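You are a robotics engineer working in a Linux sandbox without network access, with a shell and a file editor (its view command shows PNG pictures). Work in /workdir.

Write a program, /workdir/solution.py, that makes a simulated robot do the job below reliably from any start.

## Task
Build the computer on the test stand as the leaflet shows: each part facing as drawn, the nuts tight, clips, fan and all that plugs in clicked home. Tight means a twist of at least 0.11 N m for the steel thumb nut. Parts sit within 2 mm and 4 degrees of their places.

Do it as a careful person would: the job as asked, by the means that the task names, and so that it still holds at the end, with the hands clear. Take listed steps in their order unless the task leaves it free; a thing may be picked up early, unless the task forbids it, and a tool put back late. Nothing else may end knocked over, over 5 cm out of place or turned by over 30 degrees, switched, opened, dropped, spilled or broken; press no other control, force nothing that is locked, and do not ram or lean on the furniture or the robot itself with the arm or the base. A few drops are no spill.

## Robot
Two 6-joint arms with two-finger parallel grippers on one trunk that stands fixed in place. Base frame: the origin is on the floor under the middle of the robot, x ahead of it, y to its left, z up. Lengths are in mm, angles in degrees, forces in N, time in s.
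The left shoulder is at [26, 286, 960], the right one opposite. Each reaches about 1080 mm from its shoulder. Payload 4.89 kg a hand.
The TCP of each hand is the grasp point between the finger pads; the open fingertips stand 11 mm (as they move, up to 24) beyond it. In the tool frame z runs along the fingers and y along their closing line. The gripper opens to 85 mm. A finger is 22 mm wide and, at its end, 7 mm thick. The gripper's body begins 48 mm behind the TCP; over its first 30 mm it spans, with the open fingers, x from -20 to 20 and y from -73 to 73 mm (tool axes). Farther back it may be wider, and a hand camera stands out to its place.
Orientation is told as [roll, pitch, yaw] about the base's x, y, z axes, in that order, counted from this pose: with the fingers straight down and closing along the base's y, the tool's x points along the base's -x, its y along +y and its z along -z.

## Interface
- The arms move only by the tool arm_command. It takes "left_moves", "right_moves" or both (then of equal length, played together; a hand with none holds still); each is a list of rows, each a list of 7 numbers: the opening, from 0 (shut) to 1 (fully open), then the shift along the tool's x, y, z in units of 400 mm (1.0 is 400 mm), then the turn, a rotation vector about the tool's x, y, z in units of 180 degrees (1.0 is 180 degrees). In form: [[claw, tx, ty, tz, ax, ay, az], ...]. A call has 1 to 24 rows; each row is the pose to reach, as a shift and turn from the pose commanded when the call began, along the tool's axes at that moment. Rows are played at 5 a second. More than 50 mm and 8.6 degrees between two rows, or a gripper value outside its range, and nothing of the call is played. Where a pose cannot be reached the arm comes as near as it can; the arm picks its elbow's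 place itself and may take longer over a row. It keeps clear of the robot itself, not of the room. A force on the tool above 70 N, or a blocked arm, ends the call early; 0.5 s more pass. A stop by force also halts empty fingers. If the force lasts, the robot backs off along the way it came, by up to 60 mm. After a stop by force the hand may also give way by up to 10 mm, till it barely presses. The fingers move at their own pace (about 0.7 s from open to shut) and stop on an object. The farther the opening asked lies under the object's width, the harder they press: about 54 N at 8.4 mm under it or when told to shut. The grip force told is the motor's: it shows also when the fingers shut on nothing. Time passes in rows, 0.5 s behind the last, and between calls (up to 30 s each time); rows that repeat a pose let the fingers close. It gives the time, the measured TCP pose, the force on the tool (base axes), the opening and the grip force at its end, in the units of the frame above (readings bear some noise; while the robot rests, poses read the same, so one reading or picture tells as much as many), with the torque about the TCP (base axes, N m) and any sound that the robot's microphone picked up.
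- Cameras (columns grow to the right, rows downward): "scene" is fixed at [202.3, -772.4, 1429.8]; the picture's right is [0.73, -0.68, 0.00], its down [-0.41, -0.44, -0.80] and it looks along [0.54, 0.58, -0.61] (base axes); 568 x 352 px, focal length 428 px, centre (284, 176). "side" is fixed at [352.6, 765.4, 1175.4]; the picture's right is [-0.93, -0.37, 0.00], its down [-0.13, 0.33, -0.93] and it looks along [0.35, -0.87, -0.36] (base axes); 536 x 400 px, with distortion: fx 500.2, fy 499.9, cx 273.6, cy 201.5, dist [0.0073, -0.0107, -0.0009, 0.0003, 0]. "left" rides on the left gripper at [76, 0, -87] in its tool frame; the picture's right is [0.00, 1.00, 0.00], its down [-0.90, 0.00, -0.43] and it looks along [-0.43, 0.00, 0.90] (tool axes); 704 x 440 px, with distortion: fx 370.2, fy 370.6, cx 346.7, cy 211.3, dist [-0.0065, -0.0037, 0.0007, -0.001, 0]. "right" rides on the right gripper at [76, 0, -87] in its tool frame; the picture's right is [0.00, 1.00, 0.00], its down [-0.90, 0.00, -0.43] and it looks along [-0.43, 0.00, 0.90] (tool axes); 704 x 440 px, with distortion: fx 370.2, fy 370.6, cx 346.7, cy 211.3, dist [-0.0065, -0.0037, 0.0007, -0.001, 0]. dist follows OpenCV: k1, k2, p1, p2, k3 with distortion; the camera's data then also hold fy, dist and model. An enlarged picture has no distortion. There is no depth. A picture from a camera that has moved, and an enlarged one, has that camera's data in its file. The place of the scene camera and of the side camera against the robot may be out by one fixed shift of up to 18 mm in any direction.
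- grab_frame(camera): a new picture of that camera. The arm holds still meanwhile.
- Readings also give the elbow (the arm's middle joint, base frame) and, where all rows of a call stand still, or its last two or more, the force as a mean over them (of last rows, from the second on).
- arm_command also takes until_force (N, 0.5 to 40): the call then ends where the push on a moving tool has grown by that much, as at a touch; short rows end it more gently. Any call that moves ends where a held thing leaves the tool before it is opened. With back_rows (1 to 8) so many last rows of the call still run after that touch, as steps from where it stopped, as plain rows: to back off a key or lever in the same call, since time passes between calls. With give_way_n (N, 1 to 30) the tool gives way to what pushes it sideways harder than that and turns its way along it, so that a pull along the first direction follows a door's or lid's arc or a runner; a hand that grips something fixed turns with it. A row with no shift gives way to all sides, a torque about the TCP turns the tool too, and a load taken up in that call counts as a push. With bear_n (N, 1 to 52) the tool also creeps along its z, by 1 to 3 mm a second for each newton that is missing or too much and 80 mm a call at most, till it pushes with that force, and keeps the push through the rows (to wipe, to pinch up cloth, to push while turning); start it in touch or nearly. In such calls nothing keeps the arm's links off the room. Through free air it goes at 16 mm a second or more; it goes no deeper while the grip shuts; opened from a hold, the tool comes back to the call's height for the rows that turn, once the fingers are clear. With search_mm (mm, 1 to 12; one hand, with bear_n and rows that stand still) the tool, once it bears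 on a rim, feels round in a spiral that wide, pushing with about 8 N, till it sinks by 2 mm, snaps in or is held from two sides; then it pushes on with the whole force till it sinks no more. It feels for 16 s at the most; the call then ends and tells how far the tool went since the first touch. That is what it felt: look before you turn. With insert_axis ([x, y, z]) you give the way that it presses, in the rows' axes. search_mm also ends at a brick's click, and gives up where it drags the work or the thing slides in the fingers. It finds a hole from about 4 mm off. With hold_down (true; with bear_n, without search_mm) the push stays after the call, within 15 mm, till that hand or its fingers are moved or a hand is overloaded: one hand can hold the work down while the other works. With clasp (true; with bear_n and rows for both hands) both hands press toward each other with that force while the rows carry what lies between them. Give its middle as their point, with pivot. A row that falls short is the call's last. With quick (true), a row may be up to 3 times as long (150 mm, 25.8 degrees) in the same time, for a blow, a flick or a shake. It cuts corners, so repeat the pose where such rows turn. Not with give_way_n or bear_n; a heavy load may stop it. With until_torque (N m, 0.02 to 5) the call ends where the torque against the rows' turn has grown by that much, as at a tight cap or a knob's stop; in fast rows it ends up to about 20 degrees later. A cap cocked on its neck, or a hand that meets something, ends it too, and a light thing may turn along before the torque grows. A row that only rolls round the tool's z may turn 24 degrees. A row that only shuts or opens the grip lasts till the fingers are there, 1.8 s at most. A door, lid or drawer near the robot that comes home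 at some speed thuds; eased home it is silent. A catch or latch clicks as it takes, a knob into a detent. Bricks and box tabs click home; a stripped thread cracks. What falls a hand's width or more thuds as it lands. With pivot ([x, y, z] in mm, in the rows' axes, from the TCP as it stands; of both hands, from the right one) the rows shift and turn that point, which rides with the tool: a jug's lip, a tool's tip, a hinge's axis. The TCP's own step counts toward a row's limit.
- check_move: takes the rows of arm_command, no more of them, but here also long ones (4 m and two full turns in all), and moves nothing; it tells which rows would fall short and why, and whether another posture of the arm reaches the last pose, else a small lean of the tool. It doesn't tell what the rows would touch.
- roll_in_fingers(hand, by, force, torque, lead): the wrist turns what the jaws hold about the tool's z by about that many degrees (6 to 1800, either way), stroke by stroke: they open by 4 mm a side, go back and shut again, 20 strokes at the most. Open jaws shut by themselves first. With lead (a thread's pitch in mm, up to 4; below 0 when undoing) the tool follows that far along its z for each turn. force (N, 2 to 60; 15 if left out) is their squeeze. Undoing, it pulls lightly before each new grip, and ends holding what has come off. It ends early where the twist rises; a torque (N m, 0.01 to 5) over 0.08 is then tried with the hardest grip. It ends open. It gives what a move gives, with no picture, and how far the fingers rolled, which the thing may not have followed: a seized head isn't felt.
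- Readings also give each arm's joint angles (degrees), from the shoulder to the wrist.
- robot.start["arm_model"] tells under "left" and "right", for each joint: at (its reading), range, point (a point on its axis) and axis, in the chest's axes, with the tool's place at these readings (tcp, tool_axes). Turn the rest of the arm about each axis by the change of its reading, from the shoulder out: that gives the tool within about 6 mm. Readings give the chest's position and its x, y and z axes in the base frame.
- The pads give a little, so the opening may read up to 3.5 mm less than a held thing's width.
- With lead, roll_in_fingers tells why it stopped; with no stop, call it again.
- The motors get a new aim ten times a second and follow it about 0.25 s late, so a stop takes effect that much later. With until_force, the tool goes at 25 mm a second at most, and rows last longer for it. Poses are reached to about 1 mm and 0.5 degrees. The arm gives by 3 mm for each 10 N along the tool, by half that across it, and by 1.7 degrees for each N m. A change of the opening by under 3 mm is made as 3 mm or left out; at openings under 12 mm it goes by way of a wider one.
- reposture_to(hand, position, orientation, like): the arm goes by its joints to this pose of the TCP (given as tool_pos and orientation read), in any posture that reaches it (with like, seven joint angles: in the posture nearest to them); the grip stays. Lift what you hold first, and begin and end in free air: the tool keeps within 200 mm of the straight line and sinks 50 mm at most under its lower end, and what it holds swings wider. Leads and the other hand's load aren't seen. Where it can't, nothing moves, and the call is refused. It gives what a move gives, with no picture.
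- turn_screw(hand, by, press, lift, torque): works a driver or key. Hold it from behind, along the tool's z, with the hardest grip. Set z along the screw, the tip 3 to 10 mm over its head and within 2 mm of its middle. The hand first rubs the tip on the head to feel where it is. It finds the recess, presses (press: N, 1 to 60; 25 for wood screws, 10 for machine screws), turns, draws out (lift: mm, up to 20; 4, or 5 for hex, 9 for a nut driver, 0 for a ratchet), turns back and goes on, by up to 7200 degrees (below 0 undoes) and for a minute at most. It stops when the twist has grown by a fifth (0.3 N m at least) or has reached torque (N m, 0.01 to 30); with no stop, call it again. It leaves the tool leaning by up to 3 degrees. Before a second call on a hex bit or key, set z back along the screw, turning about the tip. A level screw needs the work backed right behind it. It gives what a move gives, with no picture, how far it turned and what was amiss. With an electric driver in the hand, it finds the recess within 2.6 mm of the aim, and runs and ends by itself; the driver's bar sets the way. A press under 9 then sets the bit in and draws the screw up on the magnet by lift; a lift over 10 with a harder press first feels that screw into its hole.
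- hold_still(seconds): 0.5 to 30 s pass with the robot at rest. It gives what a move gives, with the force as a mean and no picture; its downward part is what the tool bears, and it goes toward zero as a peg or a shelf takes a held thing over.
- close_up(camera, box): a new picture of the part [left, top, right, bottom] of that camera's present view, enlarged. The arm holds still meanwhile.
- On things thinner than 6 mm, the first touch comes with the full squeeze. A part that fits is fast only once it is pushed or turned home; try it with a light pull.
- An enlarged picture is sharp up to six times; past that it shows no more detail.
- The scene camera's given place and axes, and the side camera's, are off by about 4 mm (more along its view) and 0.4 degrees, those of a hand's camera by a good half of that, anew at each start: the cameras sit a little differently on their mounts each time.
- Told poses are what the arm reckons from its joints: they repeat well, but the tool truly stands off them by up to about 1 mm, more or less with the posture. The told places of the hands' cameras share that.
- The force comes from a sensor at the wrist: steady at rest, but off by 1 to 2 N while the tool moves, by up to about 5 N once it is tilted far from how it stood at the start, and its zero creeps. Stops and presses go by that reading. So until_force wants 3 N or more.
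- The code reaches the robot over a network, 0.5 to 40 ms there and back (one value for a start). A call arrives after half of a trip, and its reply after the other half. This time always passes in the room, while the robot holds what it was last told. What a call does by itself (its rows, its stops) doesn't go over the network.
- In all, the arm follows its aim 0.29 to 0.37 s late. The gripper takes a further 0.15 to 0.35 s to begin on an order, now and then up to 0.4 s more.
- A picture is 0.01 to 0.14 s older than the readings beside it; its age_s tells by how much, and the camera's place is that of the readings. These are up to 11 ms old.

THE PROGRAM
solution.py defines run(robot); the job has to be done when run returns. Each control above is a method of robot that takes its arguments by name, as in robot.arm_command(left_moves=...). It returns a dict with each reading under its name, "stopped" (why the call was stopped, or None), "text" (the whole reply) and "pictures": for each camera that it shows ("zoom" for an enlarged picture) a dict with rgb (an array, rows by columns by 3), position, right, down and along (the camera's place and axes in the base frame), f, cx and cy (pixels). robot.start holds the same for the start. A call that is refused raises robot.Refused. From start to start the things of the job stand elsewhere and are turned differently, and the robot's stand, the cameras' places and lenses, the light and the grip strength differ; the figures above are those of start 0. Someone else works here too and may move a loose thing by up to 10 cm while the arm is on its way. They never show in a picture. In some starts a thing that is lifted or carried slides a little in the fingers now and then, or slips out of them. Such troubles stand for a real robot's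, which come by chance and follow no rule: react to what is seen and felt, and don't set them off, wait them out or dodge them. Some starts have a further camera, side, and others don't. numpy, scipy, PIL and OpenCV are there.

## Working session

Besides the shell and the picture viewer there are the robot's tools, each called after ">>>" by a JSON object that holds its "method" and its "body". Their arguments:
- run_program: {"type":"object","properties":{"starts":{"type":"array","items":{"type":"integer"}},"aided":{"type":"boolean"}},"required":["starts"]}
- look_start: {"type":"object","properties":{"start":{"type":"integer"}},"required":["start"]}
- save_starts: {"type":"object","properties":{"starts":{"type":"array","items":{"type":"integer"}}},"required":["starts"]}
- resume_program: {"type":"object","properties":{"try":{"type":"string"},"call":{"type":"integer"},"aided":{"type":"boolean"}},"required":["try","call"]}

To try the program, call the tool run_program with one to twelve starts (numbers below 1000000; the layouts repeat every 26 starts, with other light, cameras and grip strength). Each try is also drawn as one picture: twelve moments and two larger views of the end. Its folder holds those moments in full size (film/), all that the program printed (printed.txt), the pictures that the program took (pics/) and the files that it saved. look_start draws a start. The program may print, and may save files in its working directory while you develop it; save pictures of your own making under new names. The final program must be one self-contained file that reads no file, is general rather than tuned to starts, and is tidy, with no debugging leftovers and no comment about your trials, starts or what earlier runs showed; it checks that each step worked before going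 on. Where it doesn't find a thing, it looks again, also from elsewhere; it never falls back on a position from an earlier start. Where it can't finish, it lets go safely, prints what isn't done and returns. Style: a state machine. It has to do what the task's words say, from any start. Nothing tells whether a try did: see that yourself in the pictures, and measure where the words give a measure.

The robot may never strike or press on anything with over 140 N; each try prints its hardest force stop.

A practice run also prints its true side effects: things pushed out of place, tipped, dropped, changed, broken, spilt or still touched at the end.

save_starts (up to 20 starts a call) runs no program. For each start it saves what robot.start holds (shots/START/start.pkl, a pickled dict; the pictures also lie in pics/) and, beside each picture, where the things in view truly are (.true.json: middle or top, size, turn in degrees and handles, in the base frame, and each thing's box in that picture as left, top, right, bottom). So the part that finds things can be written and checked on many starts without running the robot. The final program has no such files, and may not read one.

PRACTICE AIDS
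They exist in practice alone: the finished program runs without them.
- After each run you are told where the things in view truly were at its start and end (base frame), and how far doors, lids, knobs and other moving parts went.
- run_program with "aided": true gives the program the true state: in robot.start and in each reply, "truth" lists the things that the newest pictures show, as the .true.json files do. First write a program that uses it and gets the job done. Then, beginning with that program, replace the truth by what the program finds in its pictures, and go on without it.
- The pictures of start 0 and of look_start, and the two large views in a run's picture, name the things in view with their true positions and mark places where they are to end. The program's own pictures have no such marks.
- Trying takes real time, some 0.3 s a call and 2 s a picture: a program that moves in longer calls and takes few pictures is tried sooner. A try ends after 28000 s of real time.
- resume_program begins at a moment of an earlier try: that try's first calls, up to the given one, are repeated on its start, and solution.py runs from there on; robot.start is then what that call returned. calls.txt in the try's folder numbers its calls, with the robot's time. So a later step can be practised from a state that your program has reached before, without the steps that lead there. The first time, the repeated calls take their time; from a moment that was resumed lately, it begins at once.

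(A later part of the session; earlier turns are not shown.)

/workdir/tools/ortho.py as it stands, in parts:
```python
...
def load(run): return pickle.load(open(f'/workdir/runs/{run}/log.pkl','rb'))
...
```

```bash
cd /workdir; cat tools/gather.py tools/show.py tools/ortho.py tools/mont.py
```

```text
import time,pickle
def rd(r,h): return pose(r[h+'_tool_pos'],Rotation.from_euler('xyz',r[h+'_orientation'],degrees=True).as_matrix()@FINGERS_DOWN)
def campose(p): return pose(p['position'],np.column_stack([p['right'],p['down'],p['along']]))
class G:
    def __init__(s,robot):
        s.r=robot; st=robot.start; s.st=st
        chest=pose(st['chest position'],np.array(st['chest axes']).T)
        s.k={h:Kinematics(st['arm_model'][h],chest) for h in('left','right')}
        s.aim={h:rd(st,h) for h in s.k}; s.op={h:85 for h in s.k}
        s.mount=pose([75.6,0,-86.4],np.column_stack([[0,1,0],[-0.9032,0,-0.4292],[-0.4292,0,0.9032]]))
        s.log=[]
    def play(s,h,ps,op=None,**kw):
        if op is not None: s.op[h]=op
        for i in range(0,len(ps),24):
            rows=[]
            for p in ps[i:i+24]:
                d=inverse(s.aim[h])@p
                rows.append([s.op[h]/85]+list(d[:3,3]/400)+list(rot_vector(d)/180))
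            s.st=s.r.arm_command(**{h+'_moves':rows},**kw); s.aim[h]=p
            if s.st['stopped']:
                s.aim[h]=rd(s.st,h); 
                if 'until_force' not in kw: print('STOP',s.st['stopped'])
                break
        return s.st
    def line(s,h,T,op=None,step=45,hold=0,**kw): return s.play(h,line_of_poses(s.aim[h],T,step,8)+[T]*hold,op,**kw)
    def joint(s,h,T,op=None,up=0):
        k=s.k[h]; qs=[k.solve(s.aim[h])]
        if up:
            for X in (s.aim[h],T):
                q=k.solve(shifted(X,[0,0,max(0,up-X[2,3])]))
                if q is not None: qs.append(q)
        qs.append(k.solve(T)); ps=[]
        for a,b in zip(qs,qs[1:]):
            for n in range(1,100):
                P=[k.forward(a+(b-a)*i/n) for i in range(n+1)]
                if all(d[0]<120 and d[1]<22 for d in map(distance,P,P[1:])): break
            ps+=P[1:]
        return s.play(h,ps+[T,T],op,quick=True)
    def view(s,h,P,tilt,az,dist,zmin=815):
        along=-(EZ*math.cos(math.radians(tilt))+direction(az)*math.sin(math.radians(tilt)))
        best=None; q0=s.k[h].solve(s.aim[h])
        for roll in range(0,360,15):
            R=frame_zy(along,direction(roll)+1e-3*EZ)@rot(EX,-12)
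            T=pose(np.array(P)-along*dist,R)@inverse(s.mount)
            q=s.k[h].solve(T)
            if s.k[h].margin(q)<4: continue
            pts=apply(T,[[0,y,z] for y,z in((50,11),(-50,11),(75,-45),(-75,-45))]+[[x,0,z] for x in(-60,60) for z in(-150,-290)]+[[95,0,-90]])
            if pts[:,2].min()<zmin or pts[:,0].max()>1020 or pts[:,0].min()<380: continue
            c=np.abs(q-q0).max()*0.2+abs(q[4]-90)+0.3*abs(q[5])
            if best is None or c<best[0]: best=(c,T)
    def zoom(s,h,P,half,tag,cam=None):
        C=s.aim[h]@s.mount; d=apply(inverse(C),P); u,v=346.7+370.2*d[0]/d[2],211.3+370.2*d[1]/d[2]
        w=max(370*half/d[2],36.7); box=[u-w*1.6,v-w,u+w*1.6,v+w]
        box=[int(max(0,box[0])),int(max(0,box[1])),int(min(704,box[2])),int(min(440,box[3]))]
        r=s.r.close_up(camera=h,box=box)
        s.log.append(dict(tag=tag,hand=h,pic=r['pictures']['zoom'],tool={a:rd(s.st,a) for a in s.k},opening={a:s.st[a+'_opening'] for a in s.k}))
    def full(s,h,tag):
        r=s.r.grab_frame(camera=h)
        s.log.append(dict(tag=tag,hand=h,pic=r['pictures'][h],tool={a:rd(s.st,a) for a in s.k},opening={a:s.st[a+'_opening'] for a in s.k}))
    def shoot(s,h,P,half,tag,views,dist=230,zmin=815):
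        for t,a in views:
            T=s.view(h,P,t,a,dist,zmin)
            if T is None: continue
            s.joint(h,T,up=900); s.zoom(h,P,half,f'{tag}_{t}_{a}')
    def park(s,h):
        s.joint(h,pose([520,500 if h=='left' else -560,1050],FINGERS_DOWN),up=950)
    def save(s): pickle.dump(s.log,open('log.pkl','wb'))
import sys,pickle,cv2,re
sys.path.insert(0,'/workdir/tools')
from mont import mont
L=pickle.load(open(f'/workdir/runs/{sys.argv[1]}/log.pkl','rb'))
if len(sys.argv)==2: print(' '.join(f"{i}:{l['tag']}" for i,l in enumerate(L))); sys.exit()
S=[(i,l) for i,l in enumerate(L) if re.search(sys.argv[2],f"{i}:{l['tag']}")]
import numpy as np
g=lambda im:(255*(im/255.)**0.7).astype(np.uint8)
mont([g(l['pic']['rgb'][:,:,::-1].copy()) for i,l in S],'/workdir/v/a.png',int(sys.argv[3]),float(sys.argv[4]),[f"{i}:{l['tag']}" for i,l in S])
import pickle,sys
exec(open('/workdir/src/a_geom.py').read())
def load(run): return pickle.load(open(f'/workdir/runs/{run}/log.pkl','rb'))
def proj(pic,P):
    d=P-pic['position']; z=d@pic['along']
    return pic['cx']+pic['f']*(d@pic['right'])/z, pic['cy']+pic['f']*(d@pic['down'])/z
def ortho(pics,F,plane,level,ur,vr,s,step=10,gamma=0.7):
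    """F frame; plane 'xy','xz','yz'"""
    iu,iv=['xyz'.index(c) for c in plane]; iw=3-iu-iv
    u=np.arange(ur[0],ur[1],1/s); v=np.arange(vr[1],vr[0],-1/s)
    P=np.zeros((len(v),len(u),3)); P[...,iu]=u[None]; P[...,iv]=v[:,None]; P[...,iw]=level
    P=apply(F,P); out=np.zeros(P.shape,np.uint8); best=np.full(P.shape[:2],1e9)
    for pic in pics:
        x,y=proj(pic,P); h,w=pic['rgb'].shape[:2]
        im=cv2.remap(pic['rgb'][:,:,::-1].copy(),x.astype(np.float32),y.astype(np.float32),cv2.INTER_CUBIC)
        d=np.hypot(x-w/2,y-h/2); ok=(x>0)&(x<w-1)&(y>0)&(y<h-1)&(d<best)
        out[ok]=im[ok]; best[ok]=d[ok]
    out=(255*(out/255.)**gamma).astype(np.uint8); o=out.copy()
    for a in np.arange(np.ceil(ur[0]/step)*step,ur[1],step):
        X=int(round((a-ur[0])*s)); cv2.line(o,(X,0),(X,o.shape[0]),(0,255,255),1)
    for a in np.arange(np.ceil(vr[0]/step)*step,vr[1],step):
        Y=int(round((vr[1]-a)*s)); cv2.line(o,(0,Y),(o.shape[1],Y),(0,255,255),1)
    out=cv2.addWeighted(out,0.75,o,0.25,0)
    for a in np.arange(np.ceil(ur[0]/step)*step,ur[1],step): cv2.putText(out,'%d'%a,(int((a-ur[0])*s)-8,o.shape[0]-4),0,0.38,(0,0,255),1)
    for a in np.arange(np.ceil(vr[0]/step)*step,vr[1],step): cv2.putText(out,'%d'%a,(1,int((vr[1]-a)*s)+4),0,0.38,(0,0,255),1)
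    return out
def pack(ims,out,W=1800):
    rows=[[]]
    for i in ims:
        if sum(j.shape[1]+4 for j in rows[-1])+i.shape[1]>W and rows[-1]: rows.append([])
        rows[-1].append(i)
    H=sum(max(j.shape[0] for j in r)+4 for r in rows); M=np.zeros((H,max(sum(j.shape[1]+4 for j in r) for r in rows),3),np.uint8); y=0
    for r in rows:
        x=0
        for j in r: M[y:y+j.shape[0],x:x+j.shape[1]]=j; x+=j.shape[1]+4
        y+=max(j.shape[0] for j in r)+4
    cv2.imwrite(out,M)
import sys,cv2,numpy as np
def mont(files,out,cols=2,scale=1.0,labels=None):
    ims=[cv2.imread(f) if isinstance(f,str) else f for f in files]
    h=max(i.shape[0] for i in ims); w=max(i.shape[1] for i in ims)
    rows=(len(ims)+cols-1)//cols
    M=np.zeros((rows*h,cols*w,3),np.uint8)
    for k,i in enumerate(ims):
        i=i.copy()
        lab=labels[k] if labels else (files[k] if isinstance(files[k],str) else str(k))
        cv2.putText(i,lab[-40:],(3,14),0,0.5,(0,255,255),1)
        M[k//cols*h:k//cols*h+i.shape[0],k%cols*w:k%cols*w+i.shape[1]]=i
    if scale!=1: M=cv2.resize(M,None,fx=scale,fy=scale,interpolation=cv2.INTER_AREA if scale<1 else cv2.INTER_CUBIC)
    cv2.imwrite(out,M)
if __name__=='__main__':
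    mont(sys.argv[4:],sys.argv[1],int(sys.argv[2]),float(sys.argv[3]))
```

```bash
cd /workdir; for r in 010_start0 010_start2 011_start0 011_start2 011_start8; do echo == $r; python tools/show.py $r; done; python - <<'E'
import json
d=json.load(open('/workdir/shots/0/pics/000_scene.true.json'))
print(json.dumps(d)[:1500])
E
ls shots/0 shots/0/pics start0/pics
```

```text
== 010_start0
0:stand_0_0 1:stand_40_180 2:stand_35_90 3:stand_35_270 4:stand_45_135 5:stand_45_225 6:stud785_-22_0_0 7:stud785_-22_55_180 8:stud785_-22_55_270 9:stud785_-22_55_225 10:stud785_-228_0_0 11:stud785_-228_55_180 12:stud785_-228_55_270 13:stud785_-228_55_225 14:stud948_-22_0_0 15:stud948_-22_55_180 16:stud948_-22_55_270 17:stud948_-22_55_225 18:stud948_-228_0_0 19:stud948_-228_55_180 20:stud948_-228_55_270 21:stud948_-228_55_225 22:rack_0_0 23:rack_40_180 24:rack_35_90 25:rack_35_270 26:dimm_0_0 27:dimm_45_180 28:dimm_45_90 29:dimm_45_270 30:dimm_50_135 31:dimm_50_225 32:cell_0_0 33:cell_45_180 34:cell_45_90 35:cell_45_270 36:cell_50_135 37:cell_50_225 38:cell_40_0 39:processor_0_0 40:processor_45_180 41:processor_45_90 42:processor_45_270 43:processor_50_135 44:processor_50_225 45:processor_40_0 46:cooler_0_0 47:cooler_45_180 48:cooler_45_90 49:cooler_45_270 50:cooler_50_135 51:cooler_50_225 52:cooler_40_0 53:stick_0_0 54:stick_45_180 55:stick_45_90 56:stick_45_270 57:stick_50_135 58:stick_50_225 59:stick_40_0 60:fan_0_0 61:fan_45_180 62:fan_45_90 63:fan_45_270 64:fan_50_135 65:fan_50_225 66:fan_40_0 67:clip_0_0 68:clip_45_180 69:clip_45_90 70:clip_45_270 71:clip_50_135 72:clip_50_225 73:nut_0_0 74:nut_45_180 75:nut_45_90 76:diag_0_0 77:diag_45_180 78:diag_45_90 79:diag_45_270 80:diag_50_135 81:diag_50_225 82:diag_40_0 83:power_0_0 84:power_45_180 85:power_45_90 86:power_45_270 87:power_50_135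 88:power_50_225
== 010_start2
0:mb_0_0 1:mb_40_180 2:mb_35_90 3:mb_35_270 4:mb_45_135 5:mb_45_225 6:mb825_80_0_0 7:mb825_80_45_180 8:mb825_80_45_90 9:mb825_80_45_270 10:mb825_80_50_135 11:mb825_80_50_225 12:mb825_155_0_0 13:mb825_155_45_180 14:mb825_155_45_90 15:mb825_155_45_270 16:mb825_155_50_135 17:mb825_155_50_225 18:mb825_230_0_0 19:mb825_230_45_180 20:mb825_230_45_90 21:mb825_230_45_270 22:mb825_230_50_135 23:mb825_230_50_225 24:mb885_80_0_0 25:mb885_80_45_180 26:mb885_80_45_90 27:mb885_80_50_135 28:mb885_80_50_225 29:mb885_155_0_0 30:mb885_155_45_180 31:mb885_155_45_90 32:mb885_155_45_270 33:mb885_155_50_135 34:mb885_155_50_225 35:mb885_230_0_0 36:mb885_230_45_180 37:mb885_230_45_90 38:mb885_230_45_270 39:mb885_230_50_135 40:mb885_230_50_225 41:mb945_80_0_0 42:mb945_80_45_180 43:mb945_80_45_90 44:mb945_80_50_135 45:mb945_80_50_225 46:mb945_155_0_0 47:mb945_155_45_180 48:mb945_155_45_90 49:mb945_155_50_135 50:mb945_155_50_225 51:mb945_230_0_0 52:mb945_230_45_180 53:mb945_230_45_90 54:mb945_230_45_270 55:mb945_230_50_135 56:mb945_230_50_225 57:block_0_0 58:block_45_180 59:block_45_270
== 011_start0
0:coolerclip_0_0 1:coolerclip_0_90 2:coolerclip_40_45 3:coolerclip_45_135 4:coolerclip_0_180 5:coolerclip_45_225 6:coolerclip_0_270 7:coolerclip_45_315 8:steelnut_0_0 9:steelnut_0_90 10:steelnut_40_45 11:steelnut_45_135 12:steelnut_0_180 13:steelnut_45_225 14:steelnut_0_270 15:steelnut_45_315 16:beeper_0_0 17:beeper_45_180 18:beeper_45_270 19:beeper_50_225 20:beeper_50_200 21:beeper_50_160
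== 011_start2
0:networkcard_0_0 1:networkcard_0_90 2:networkcard_40_45 3:networkcard_45_135 4:networkcard_0_180 5:networkcard_45_225 6:networkcard_0_270 7:networkcard_45_315 8:powermodule_0_0 9:powermodule_0_90 10:powermodule_40_45 11:powermodule_45_135 12:powermodule_0_180 13:powermodule_45_225 14:powermodule_0_270 15:powermodule_45_315 16:graphicscard_0_0 17:graphicscard_0_90 18:graphicscard_40_45 19:graphicscard_45_135 20:graphicscard_0_180 21:graphicscard_45_225 22:graphicscard_0_270 23:graphicscard_45_315 24:finnedcooler_0_0 25:finnedcooler_0_90 26:finnedcooler_40_45 27:finnedcooler_45_135 28:finnedcooler_0_180 29:finnedcooler_45_225 30:finnedcooler_0_270 31:finnedcooler_45_315 32:processorprocessor_0_0 33:processorprocessor_0_90 34:processorprocessor_40_45 35:processorprocessor_45_135 36:processorprocessor_0_180 37:processorprocessor_45_225 38:processorprocessor_0_270 39:processorprocessor_45_315 40:storagestick_0_0 41:storagestick_0_90 42:storagestick_40_45 43:storagestick_45_135 44:storagestick_0_180 45:storagestick_45_225 46:storagestick_0_270 47:storagestick_45_315
== 011_start8
0:diagnosticcard_0_0 1:diagnosticcard_0_90 2:diagnosticcard_40_45 3:diagnosticcard_45_135 4:diagnosticcard_0_180 5:diagnosticcard_45_225 6:diagnosticcard_0_270 7:diagnosticcard_45_315 8:desktopmodule_0_0 9:desktopmodule_0_90 10:desktopmodule_40_45 11:desktopmodule_45_135 12:desktopmodule_0_180 13:desktopmodule_45_225 14:desktopmodule_0_270 15:desktopmodule_45_315 16:cell_0_0 17:cell_0_90 18:cell_40_45 19:cell_45_135 20:cell_0_180 21:cell_45_225 22:cell_0_270 23:cell_45_315 24:coolerfan_0_0 25:coolerfan_0_90 26:coolerfan_40_45 27:coolerfan_45_135 28:coolerfan_0_180 29:coolerfan_45_225 30:coolerfan_0_270 31:coolerfan_45_315 32:grip85_0_0 33:grip85_0_90 34:grip85_40_45 35:grip85_45_135 36:grip85_0_180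 37:grip85_45_225 38:grip85_0_270 39:grip85_45_315 40:grip45_0_0 41:grip45_0_90 42:grip45_40_45 43:grip45_45_135 44:grip45_0_180 45:grip45_45_225 46:grip45_0_270 47:grip45_45_315 48:grip10_0_0 49:grip10_0_90 50:grip10_40_45 51:grip10_45_135 52:grip10_0_180 53:grip10_45_225 54:grip10_0_270 55:grip10_45_315
{"time_s": 0.0, "things": [{"name": "mainboard", "centre": [836.0, 263.0, 766.0], "size": [226.0, 186.0, 30.0], "yaw": 94.0, "tilt": 5, "foot_top_z": [740.0, 792.0], "box": [164, 102, 254, 140]}, {"name": "processor", "centre": [699.0, 20.0, 756.0], "size": [38.0, 38.0, 6.0], "yaw": 1.0, "tilt": 0, "foot_top_z": [753.0, 758.0], "box": [208, 161, 228, 173]}, {"name": "finned cooler", "centre": [685.0, -168.0, 758.0], "size": [108.0, 58.0, 36.0], "yaw": 89.0, "tilt": 0, "foot_top_z": [740.0, 776.0], "box": [242, 186, 277, 219]}, {"name": "steel thumb nut", "centre": [649.0, 299.0, 745.0], "size": [16.0, 16.0, 10.0], "yaw": 78.0, "tilt": 0, "foot_top_z": [740.0, 750.0]}, {"name": "steel thumb nut", "centre": [627.0, -105.0, 745.0], "size": [16.0, 16.0, 10.0], "yaw": 45.0, "tilt": 0, "foot_top_z": [740.0, 750.0], "box": [221, 201, 228, 208]}, {"name": "steel thumb nut", "centre": [637.0, 115.0, 745.0], "size": [16.0, 16.0, 10.0], "yaw": 32.0, "tilt": 0, "foot_top_z": [740.0, 750.0], "box": [176, 161, 183, 168]}, {"name": "steel thumb nut", "centre": [632.0, -62.0, 745.0], "size": [16.0, 16.0, 10.0], "yaw": 166.0, "tilt": 0, "foot_top_z": [740.0, 750.0], "box": [213, 192, 220, 199]}, {"name": "storage stick", "centre": [693.0, -298.0, 745.0], "size": [80.0, 22.0, 10.0], "yaw": -86.0, "tilt": 0, "foot_top_z": [740.0, 750.0], "box": [283, 221, 317, 245]}, {"name": "cooler clip", "centre": [807.0, -142.0, 752.0], "size": [13.0, 13.0, 34.0], "yaw": 101.0, "tilt": 90, "foot_top_z":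 [74
shots/0:
pics
start.pkl

shots/0/pics:
000_left.json
000_left.png
000_left.true.json
000_right.json
000_right.png
000_right.true.json
000_scene.json
000_scene.png
000_scene.true.json
000_side.json
000_side.png
000_side.true.json

start0/pics:
000_left.json
000_left.png
000_right.json
000_right.png
000_scene.json
000_scene.png
000_side.json
000_side.png
```

View /workdir/start0/pics/000_scene.png

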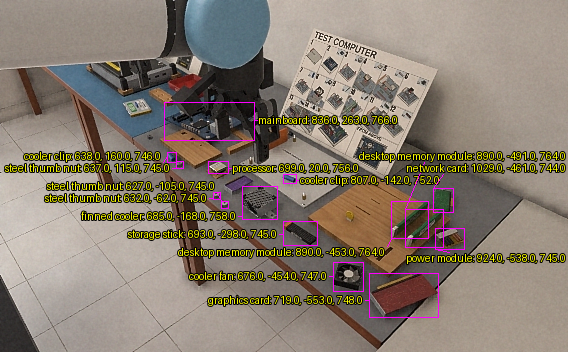

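```bash
cd /workdir; python tools/show.py 010_start2 '^(0|1|2|3|4|5):' 3 0.9; cp v/a.png v/b.png; python tools/show.py 010_start2 '^(7|13|19|25|30|36|42|47|52):' 3 0.9
```

```text
(no output)
```

View /workdir/v/b.png

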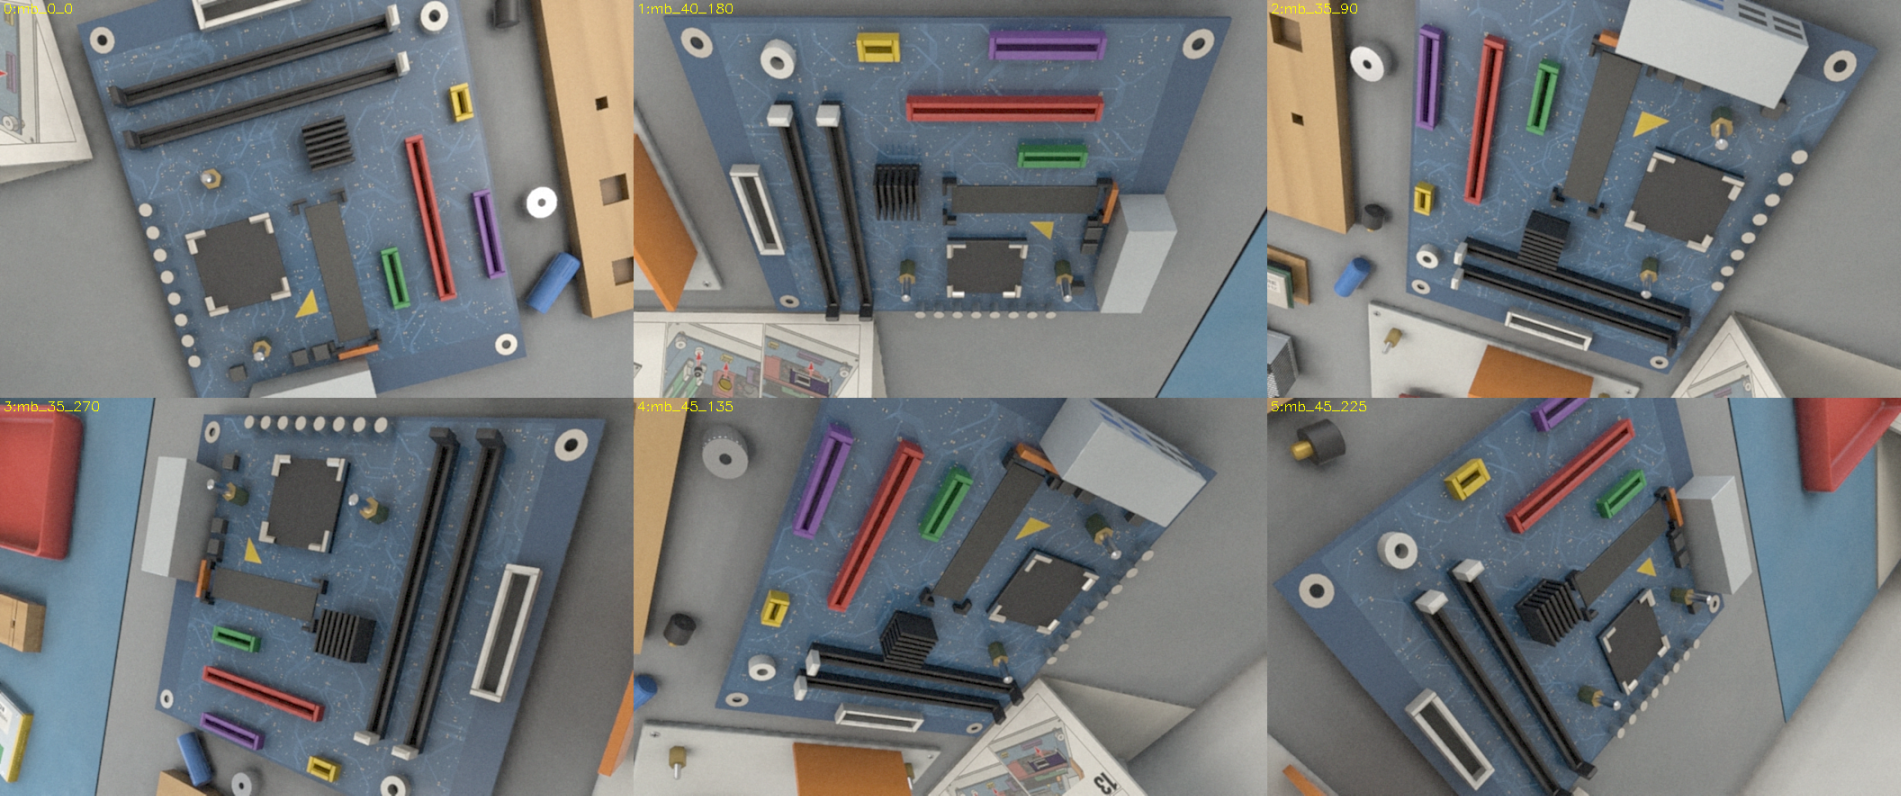

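View /workdir/v/a.png

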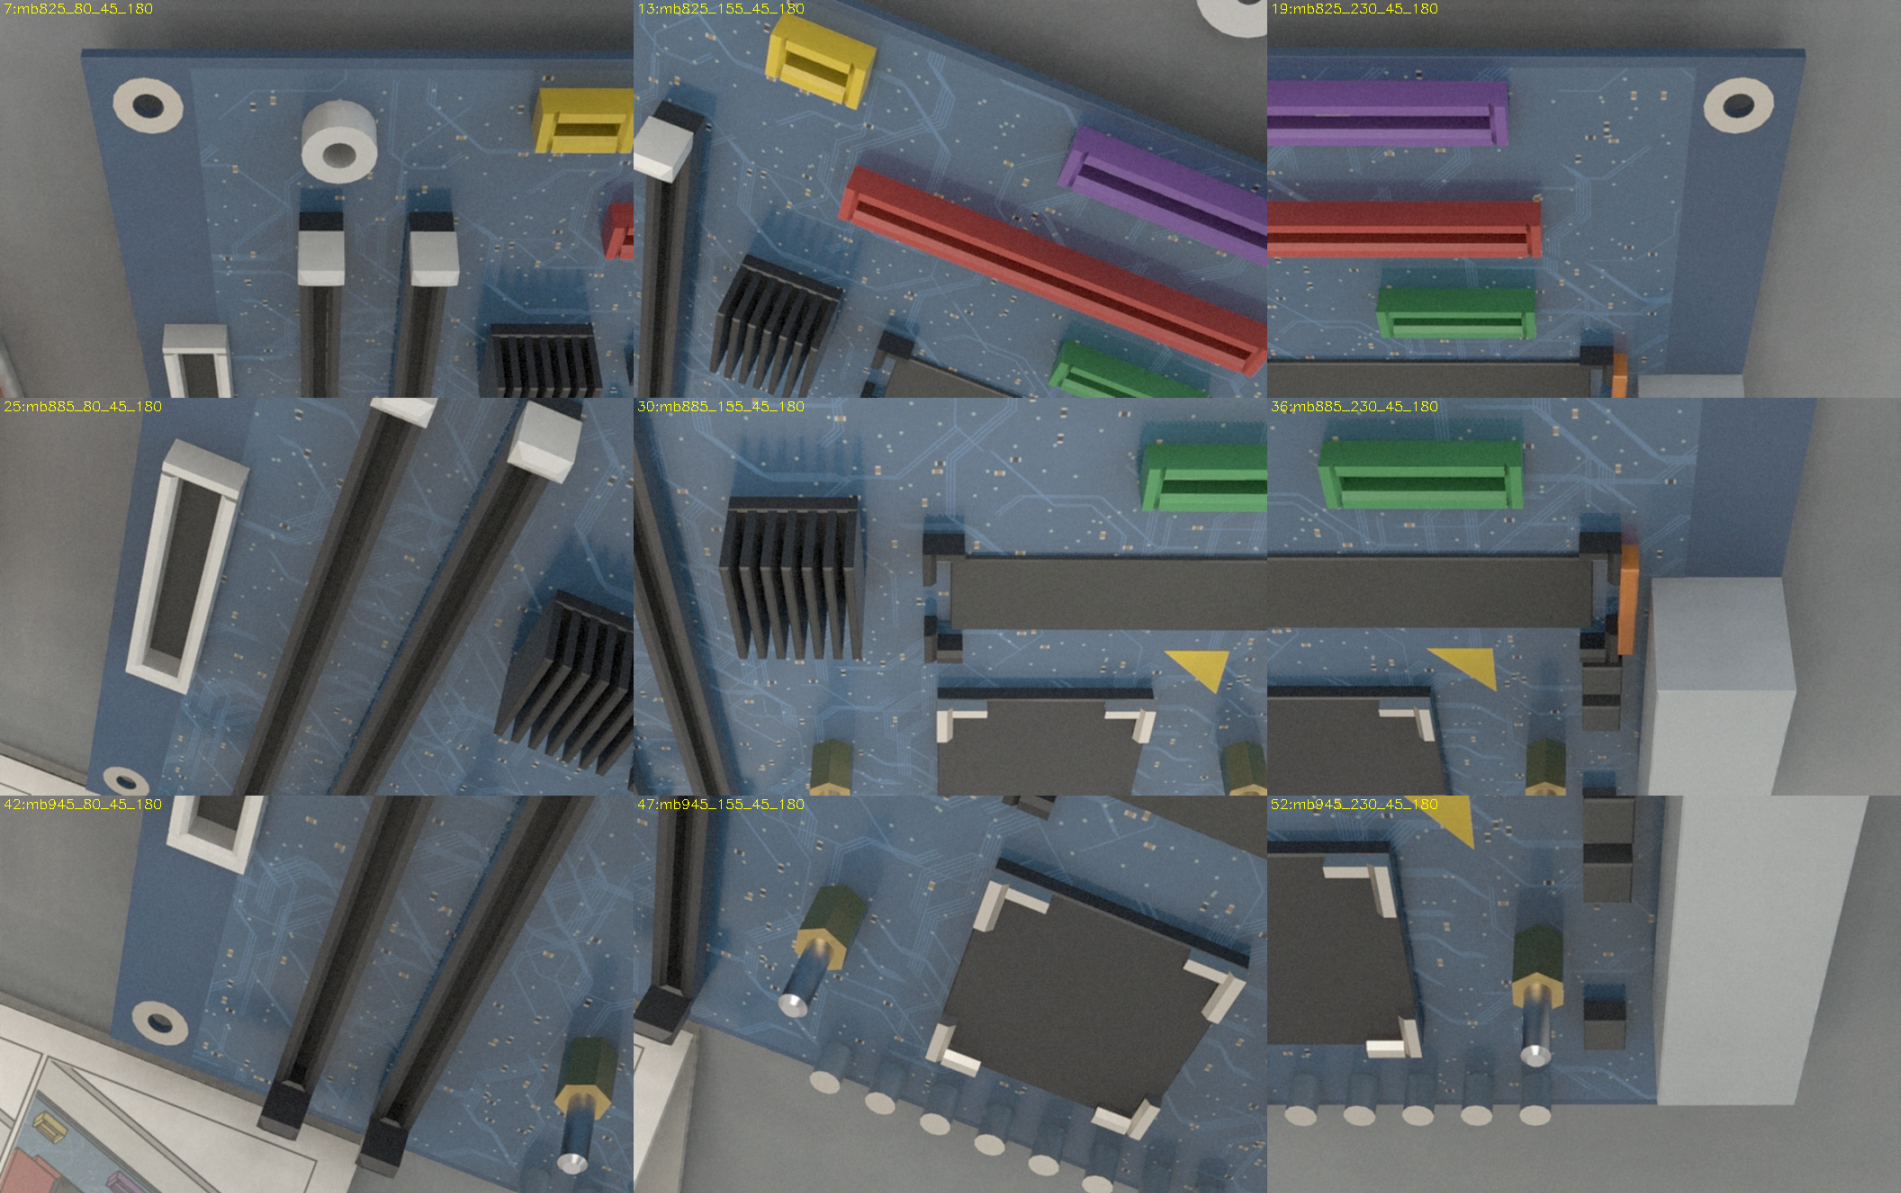

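```bash
cd /workdir; python tools/show.py 010_start0 '^(0|1|2|3|4|5|6|7|8|15|19|21):' 4 0.7; cp v/a.png v/b.png; python tools/show.py 010_start0 '^(22|23|24|25|26|27|28|29|32|33|34|35):' 4 0.7
```

```text
(no output)
```

View /workdir/v/b.png

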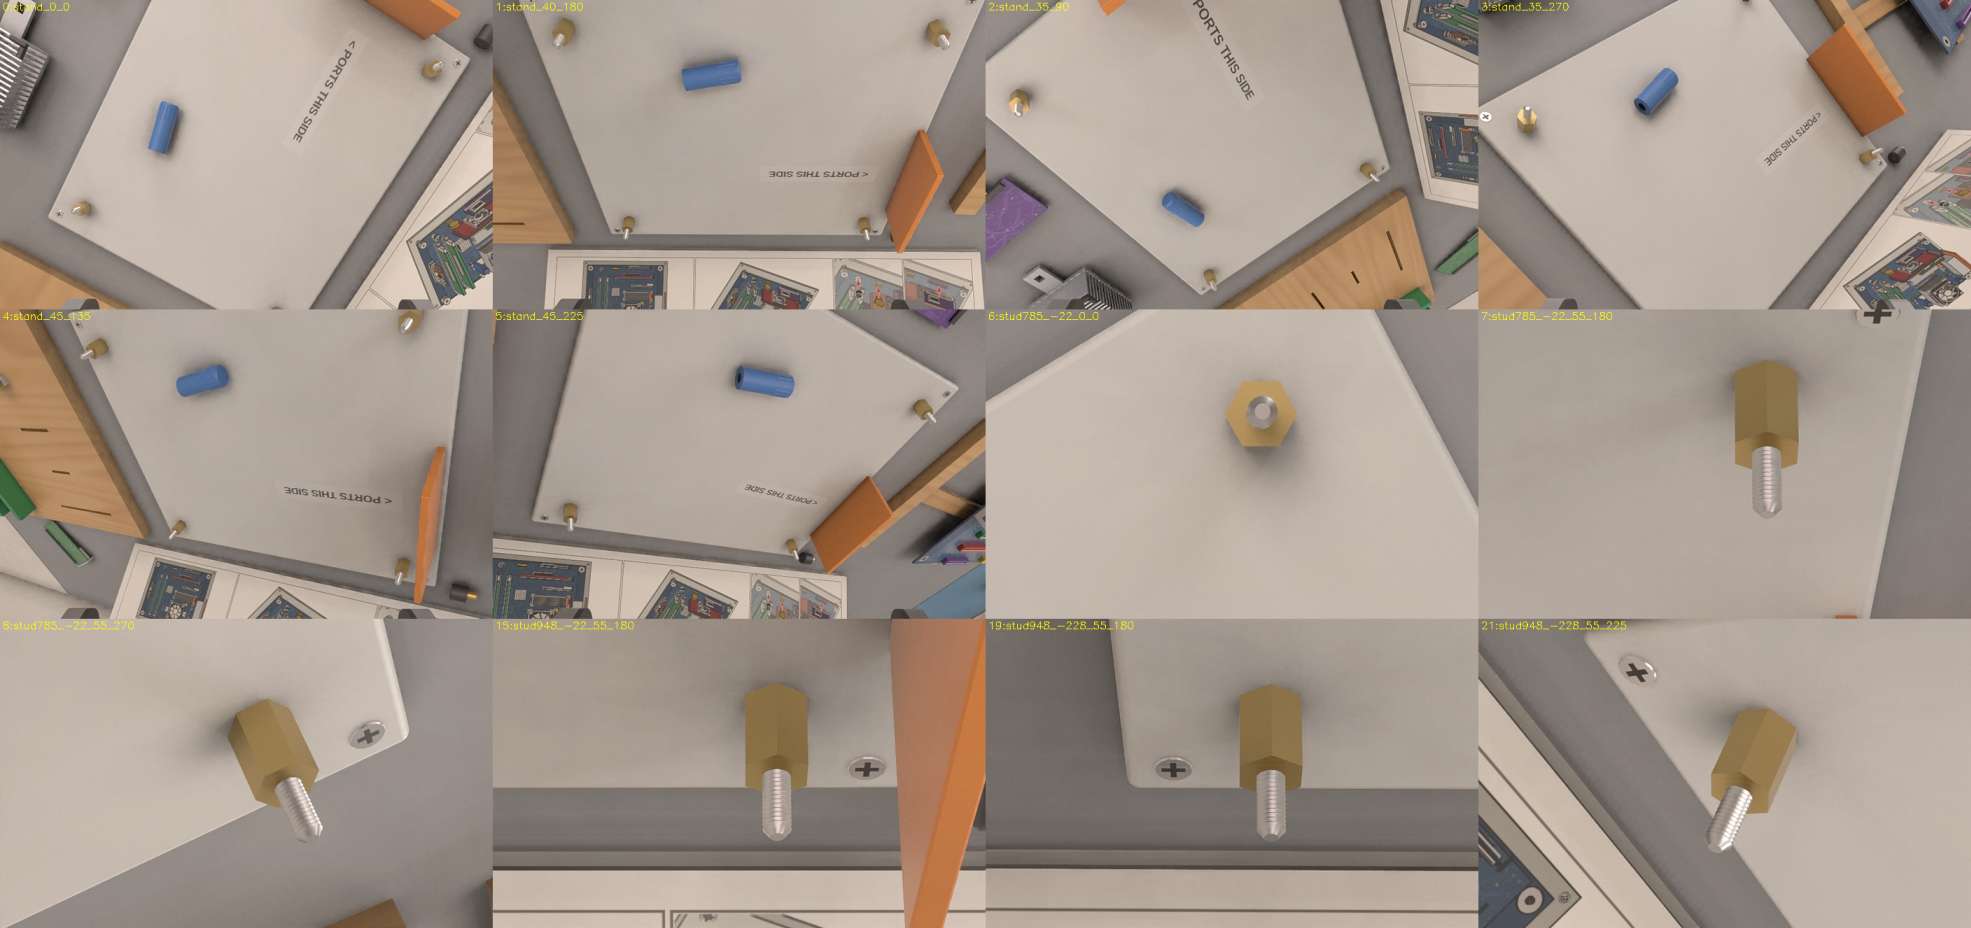

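View /workdir/v/a.png

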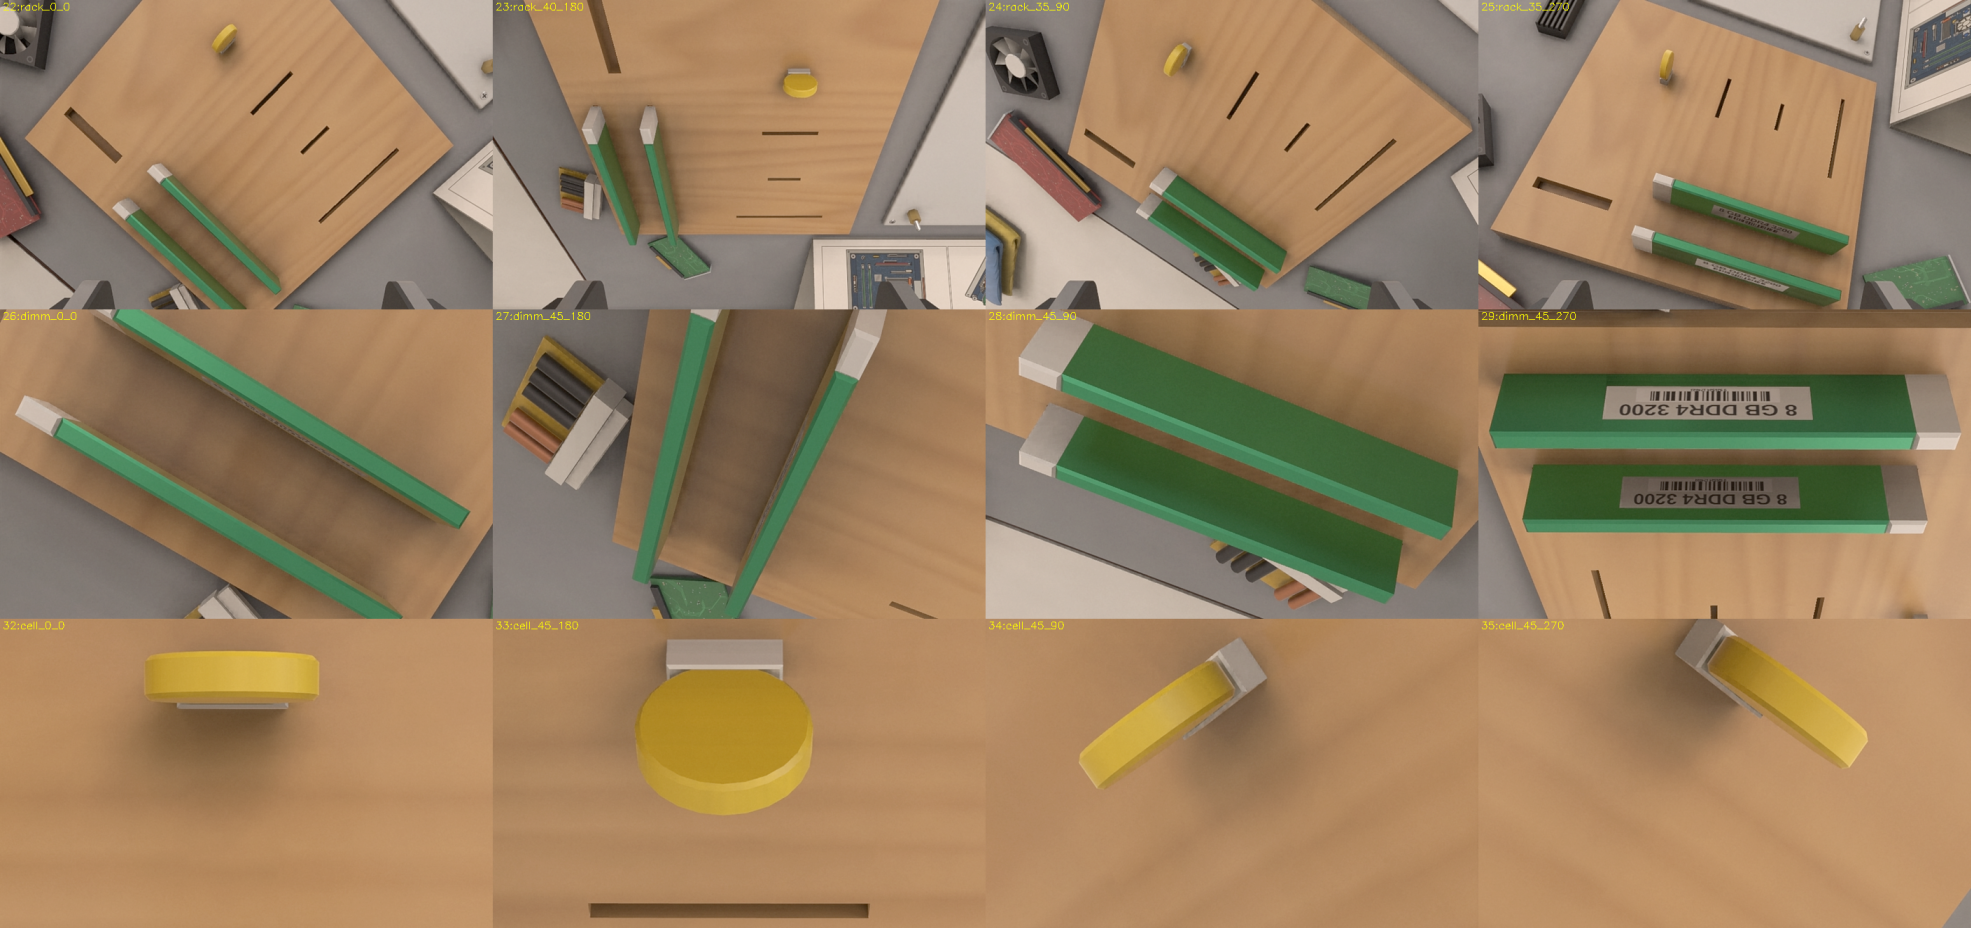

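```bash
cd /workdir; python tools/show.py 010_start0 '^(39|40|43|46|47|48|50|53|54|55|57|60|61|64|67|68|69|70|73|74):' 5 0.56; cp v/a.png v/b.png; python tools/show.py 011_start2 '^(1|2|3|5|7|9|10|11|13|15|17|18|19|21|23|25|27|33|35|41):' 5 0.56
```

```text
(no output)
```

View /workdir/v/b.png

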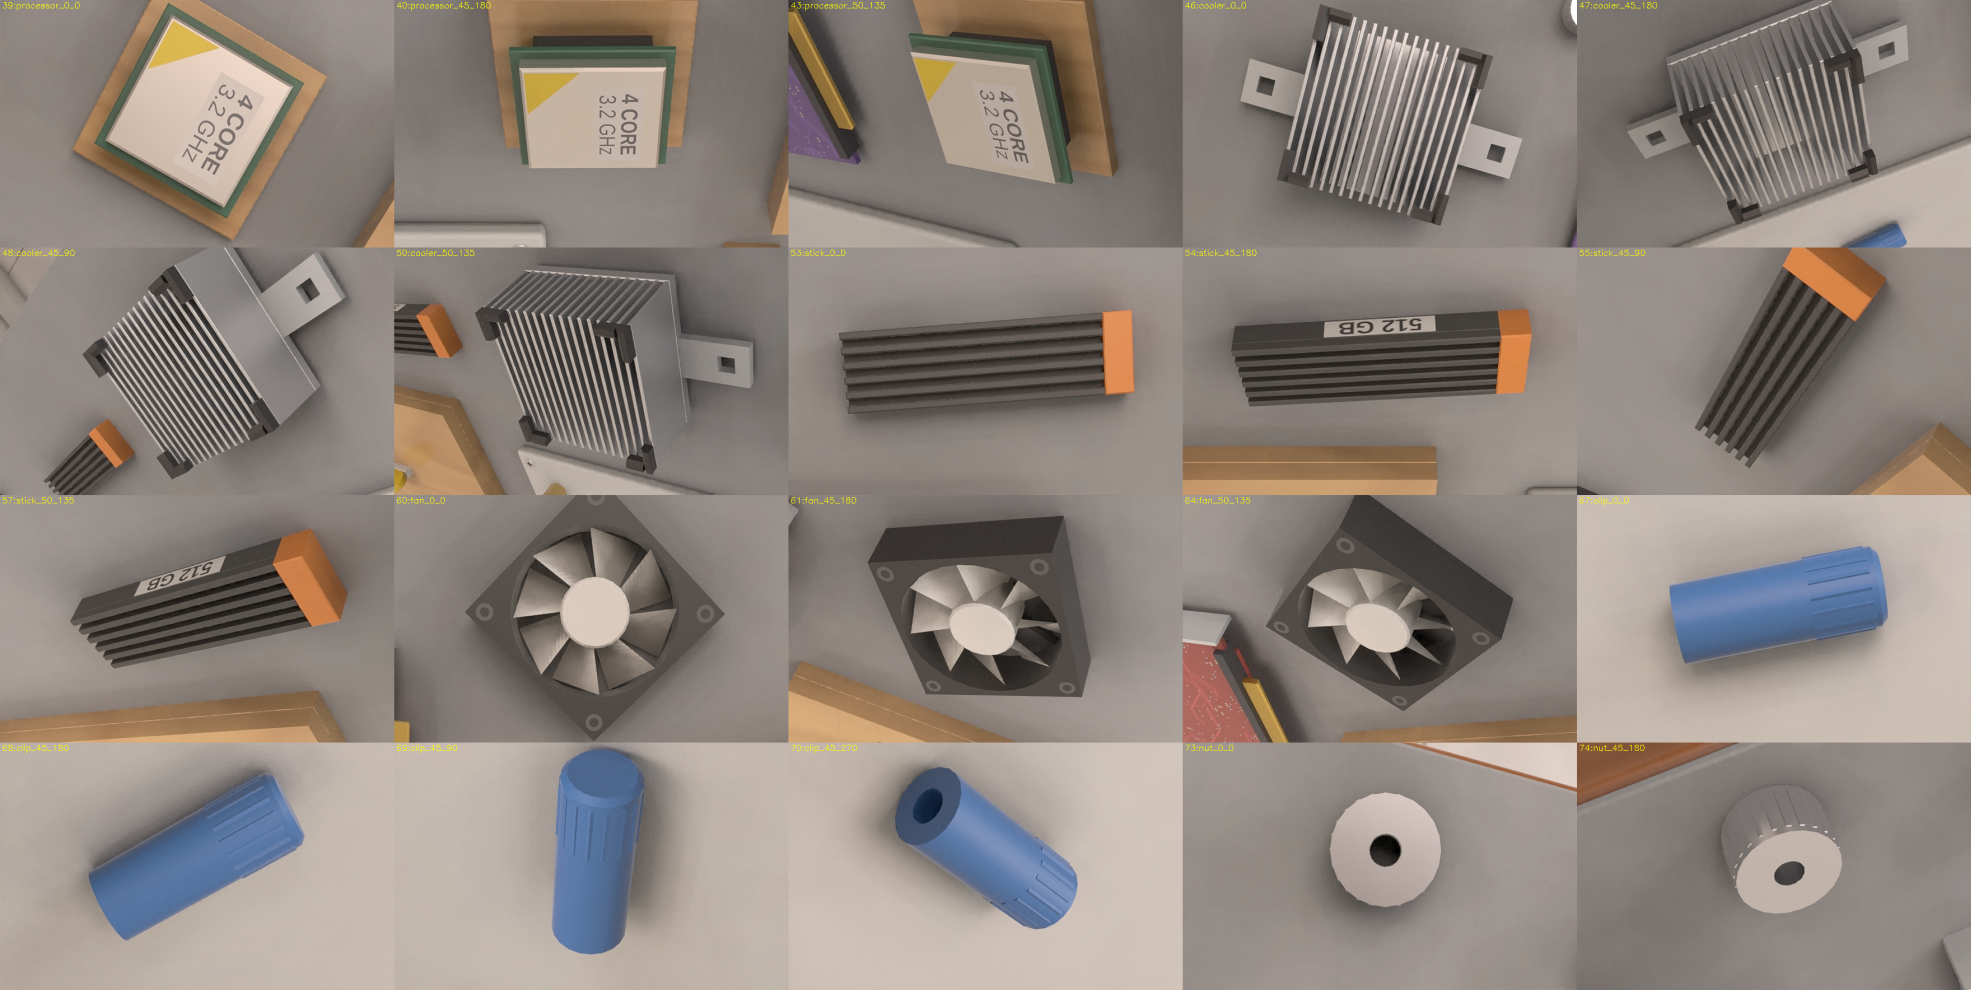

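View /workdir/v/a.png

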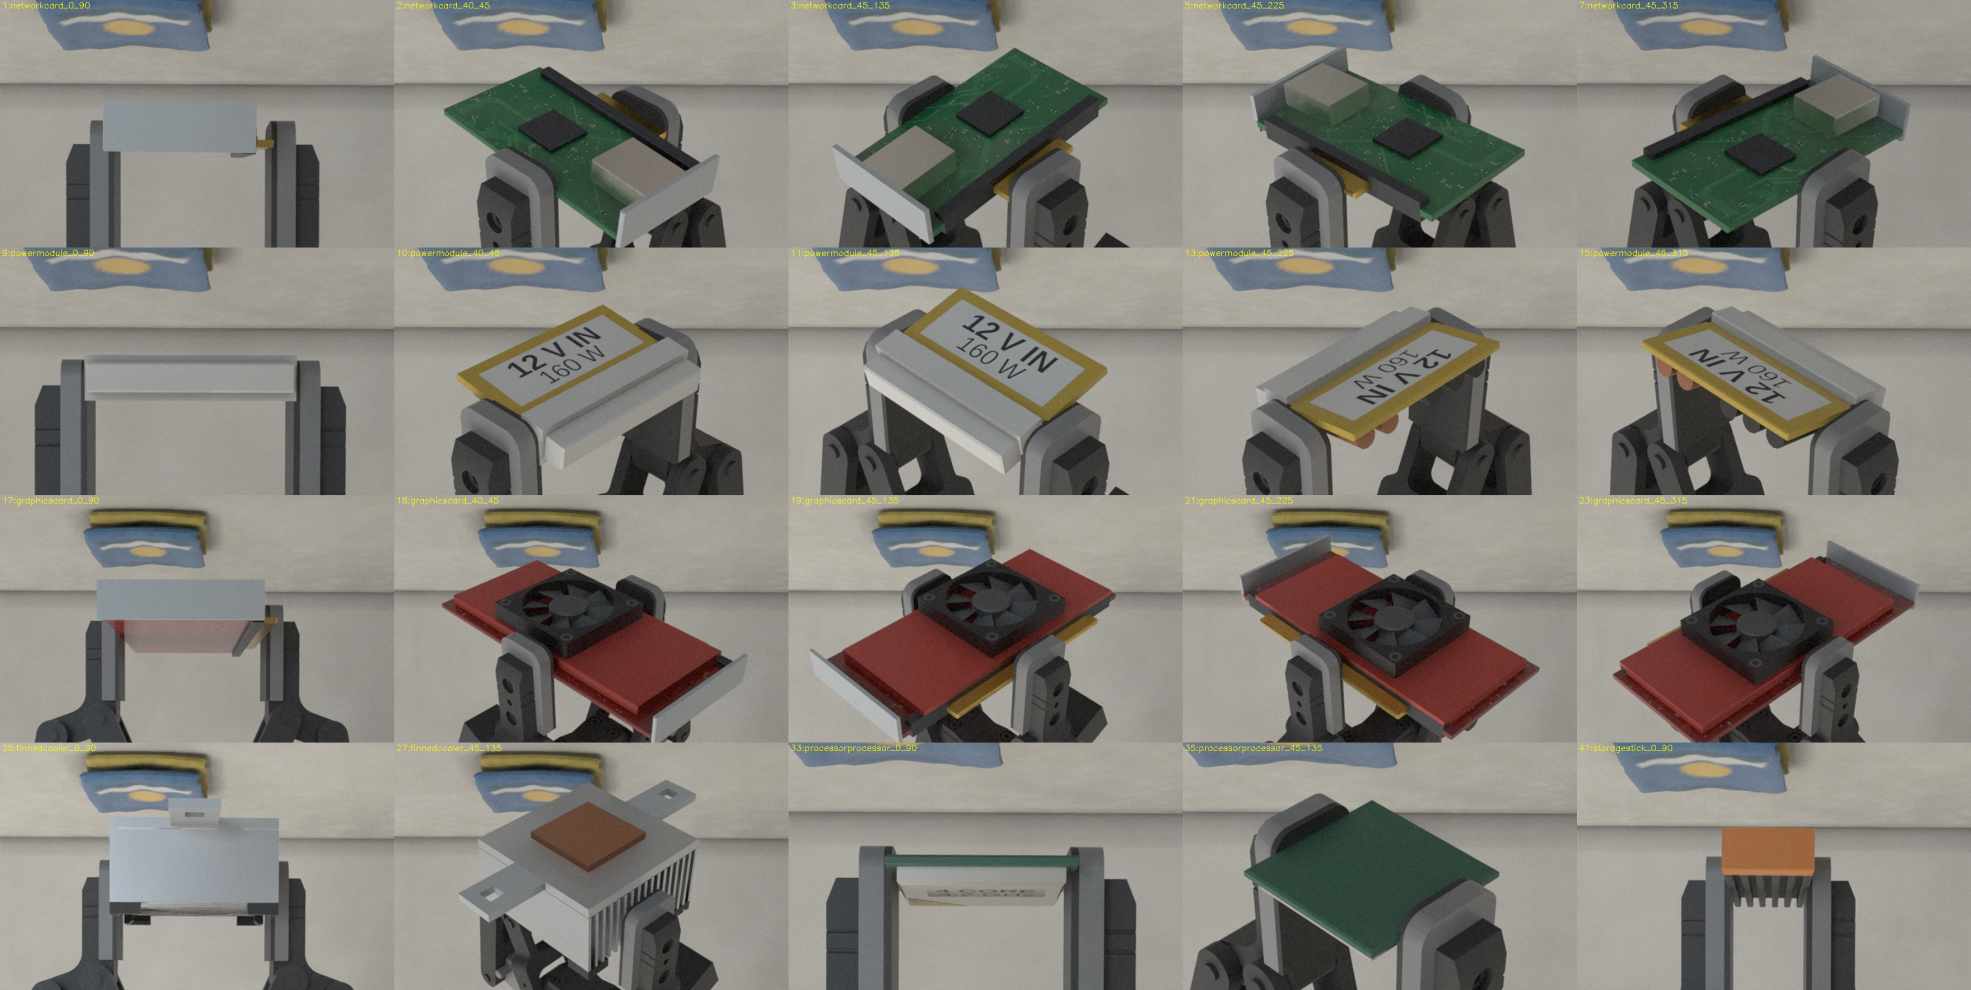

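```bash
cd /workdir; python tools/show.py 011_start8 '^(0|1|2|3|5|8|9|10|16|17|18|26|32|33|34|41|42|48|49|50):' 5 0.56; cp v/a.png v/b.png;  python tools/show.py 011_start0 '^(8|10|16|17|18|19):' 6 0.45; cp v/a.png v/c.png; python tools/show.py 010_start0 '^(76|77|78|79|83|84|85|86|87|88):' 5 0.54;  python tools/mont.py v/a.png 1 1 v/a.png v/c.png
```

```text
(no output)
```

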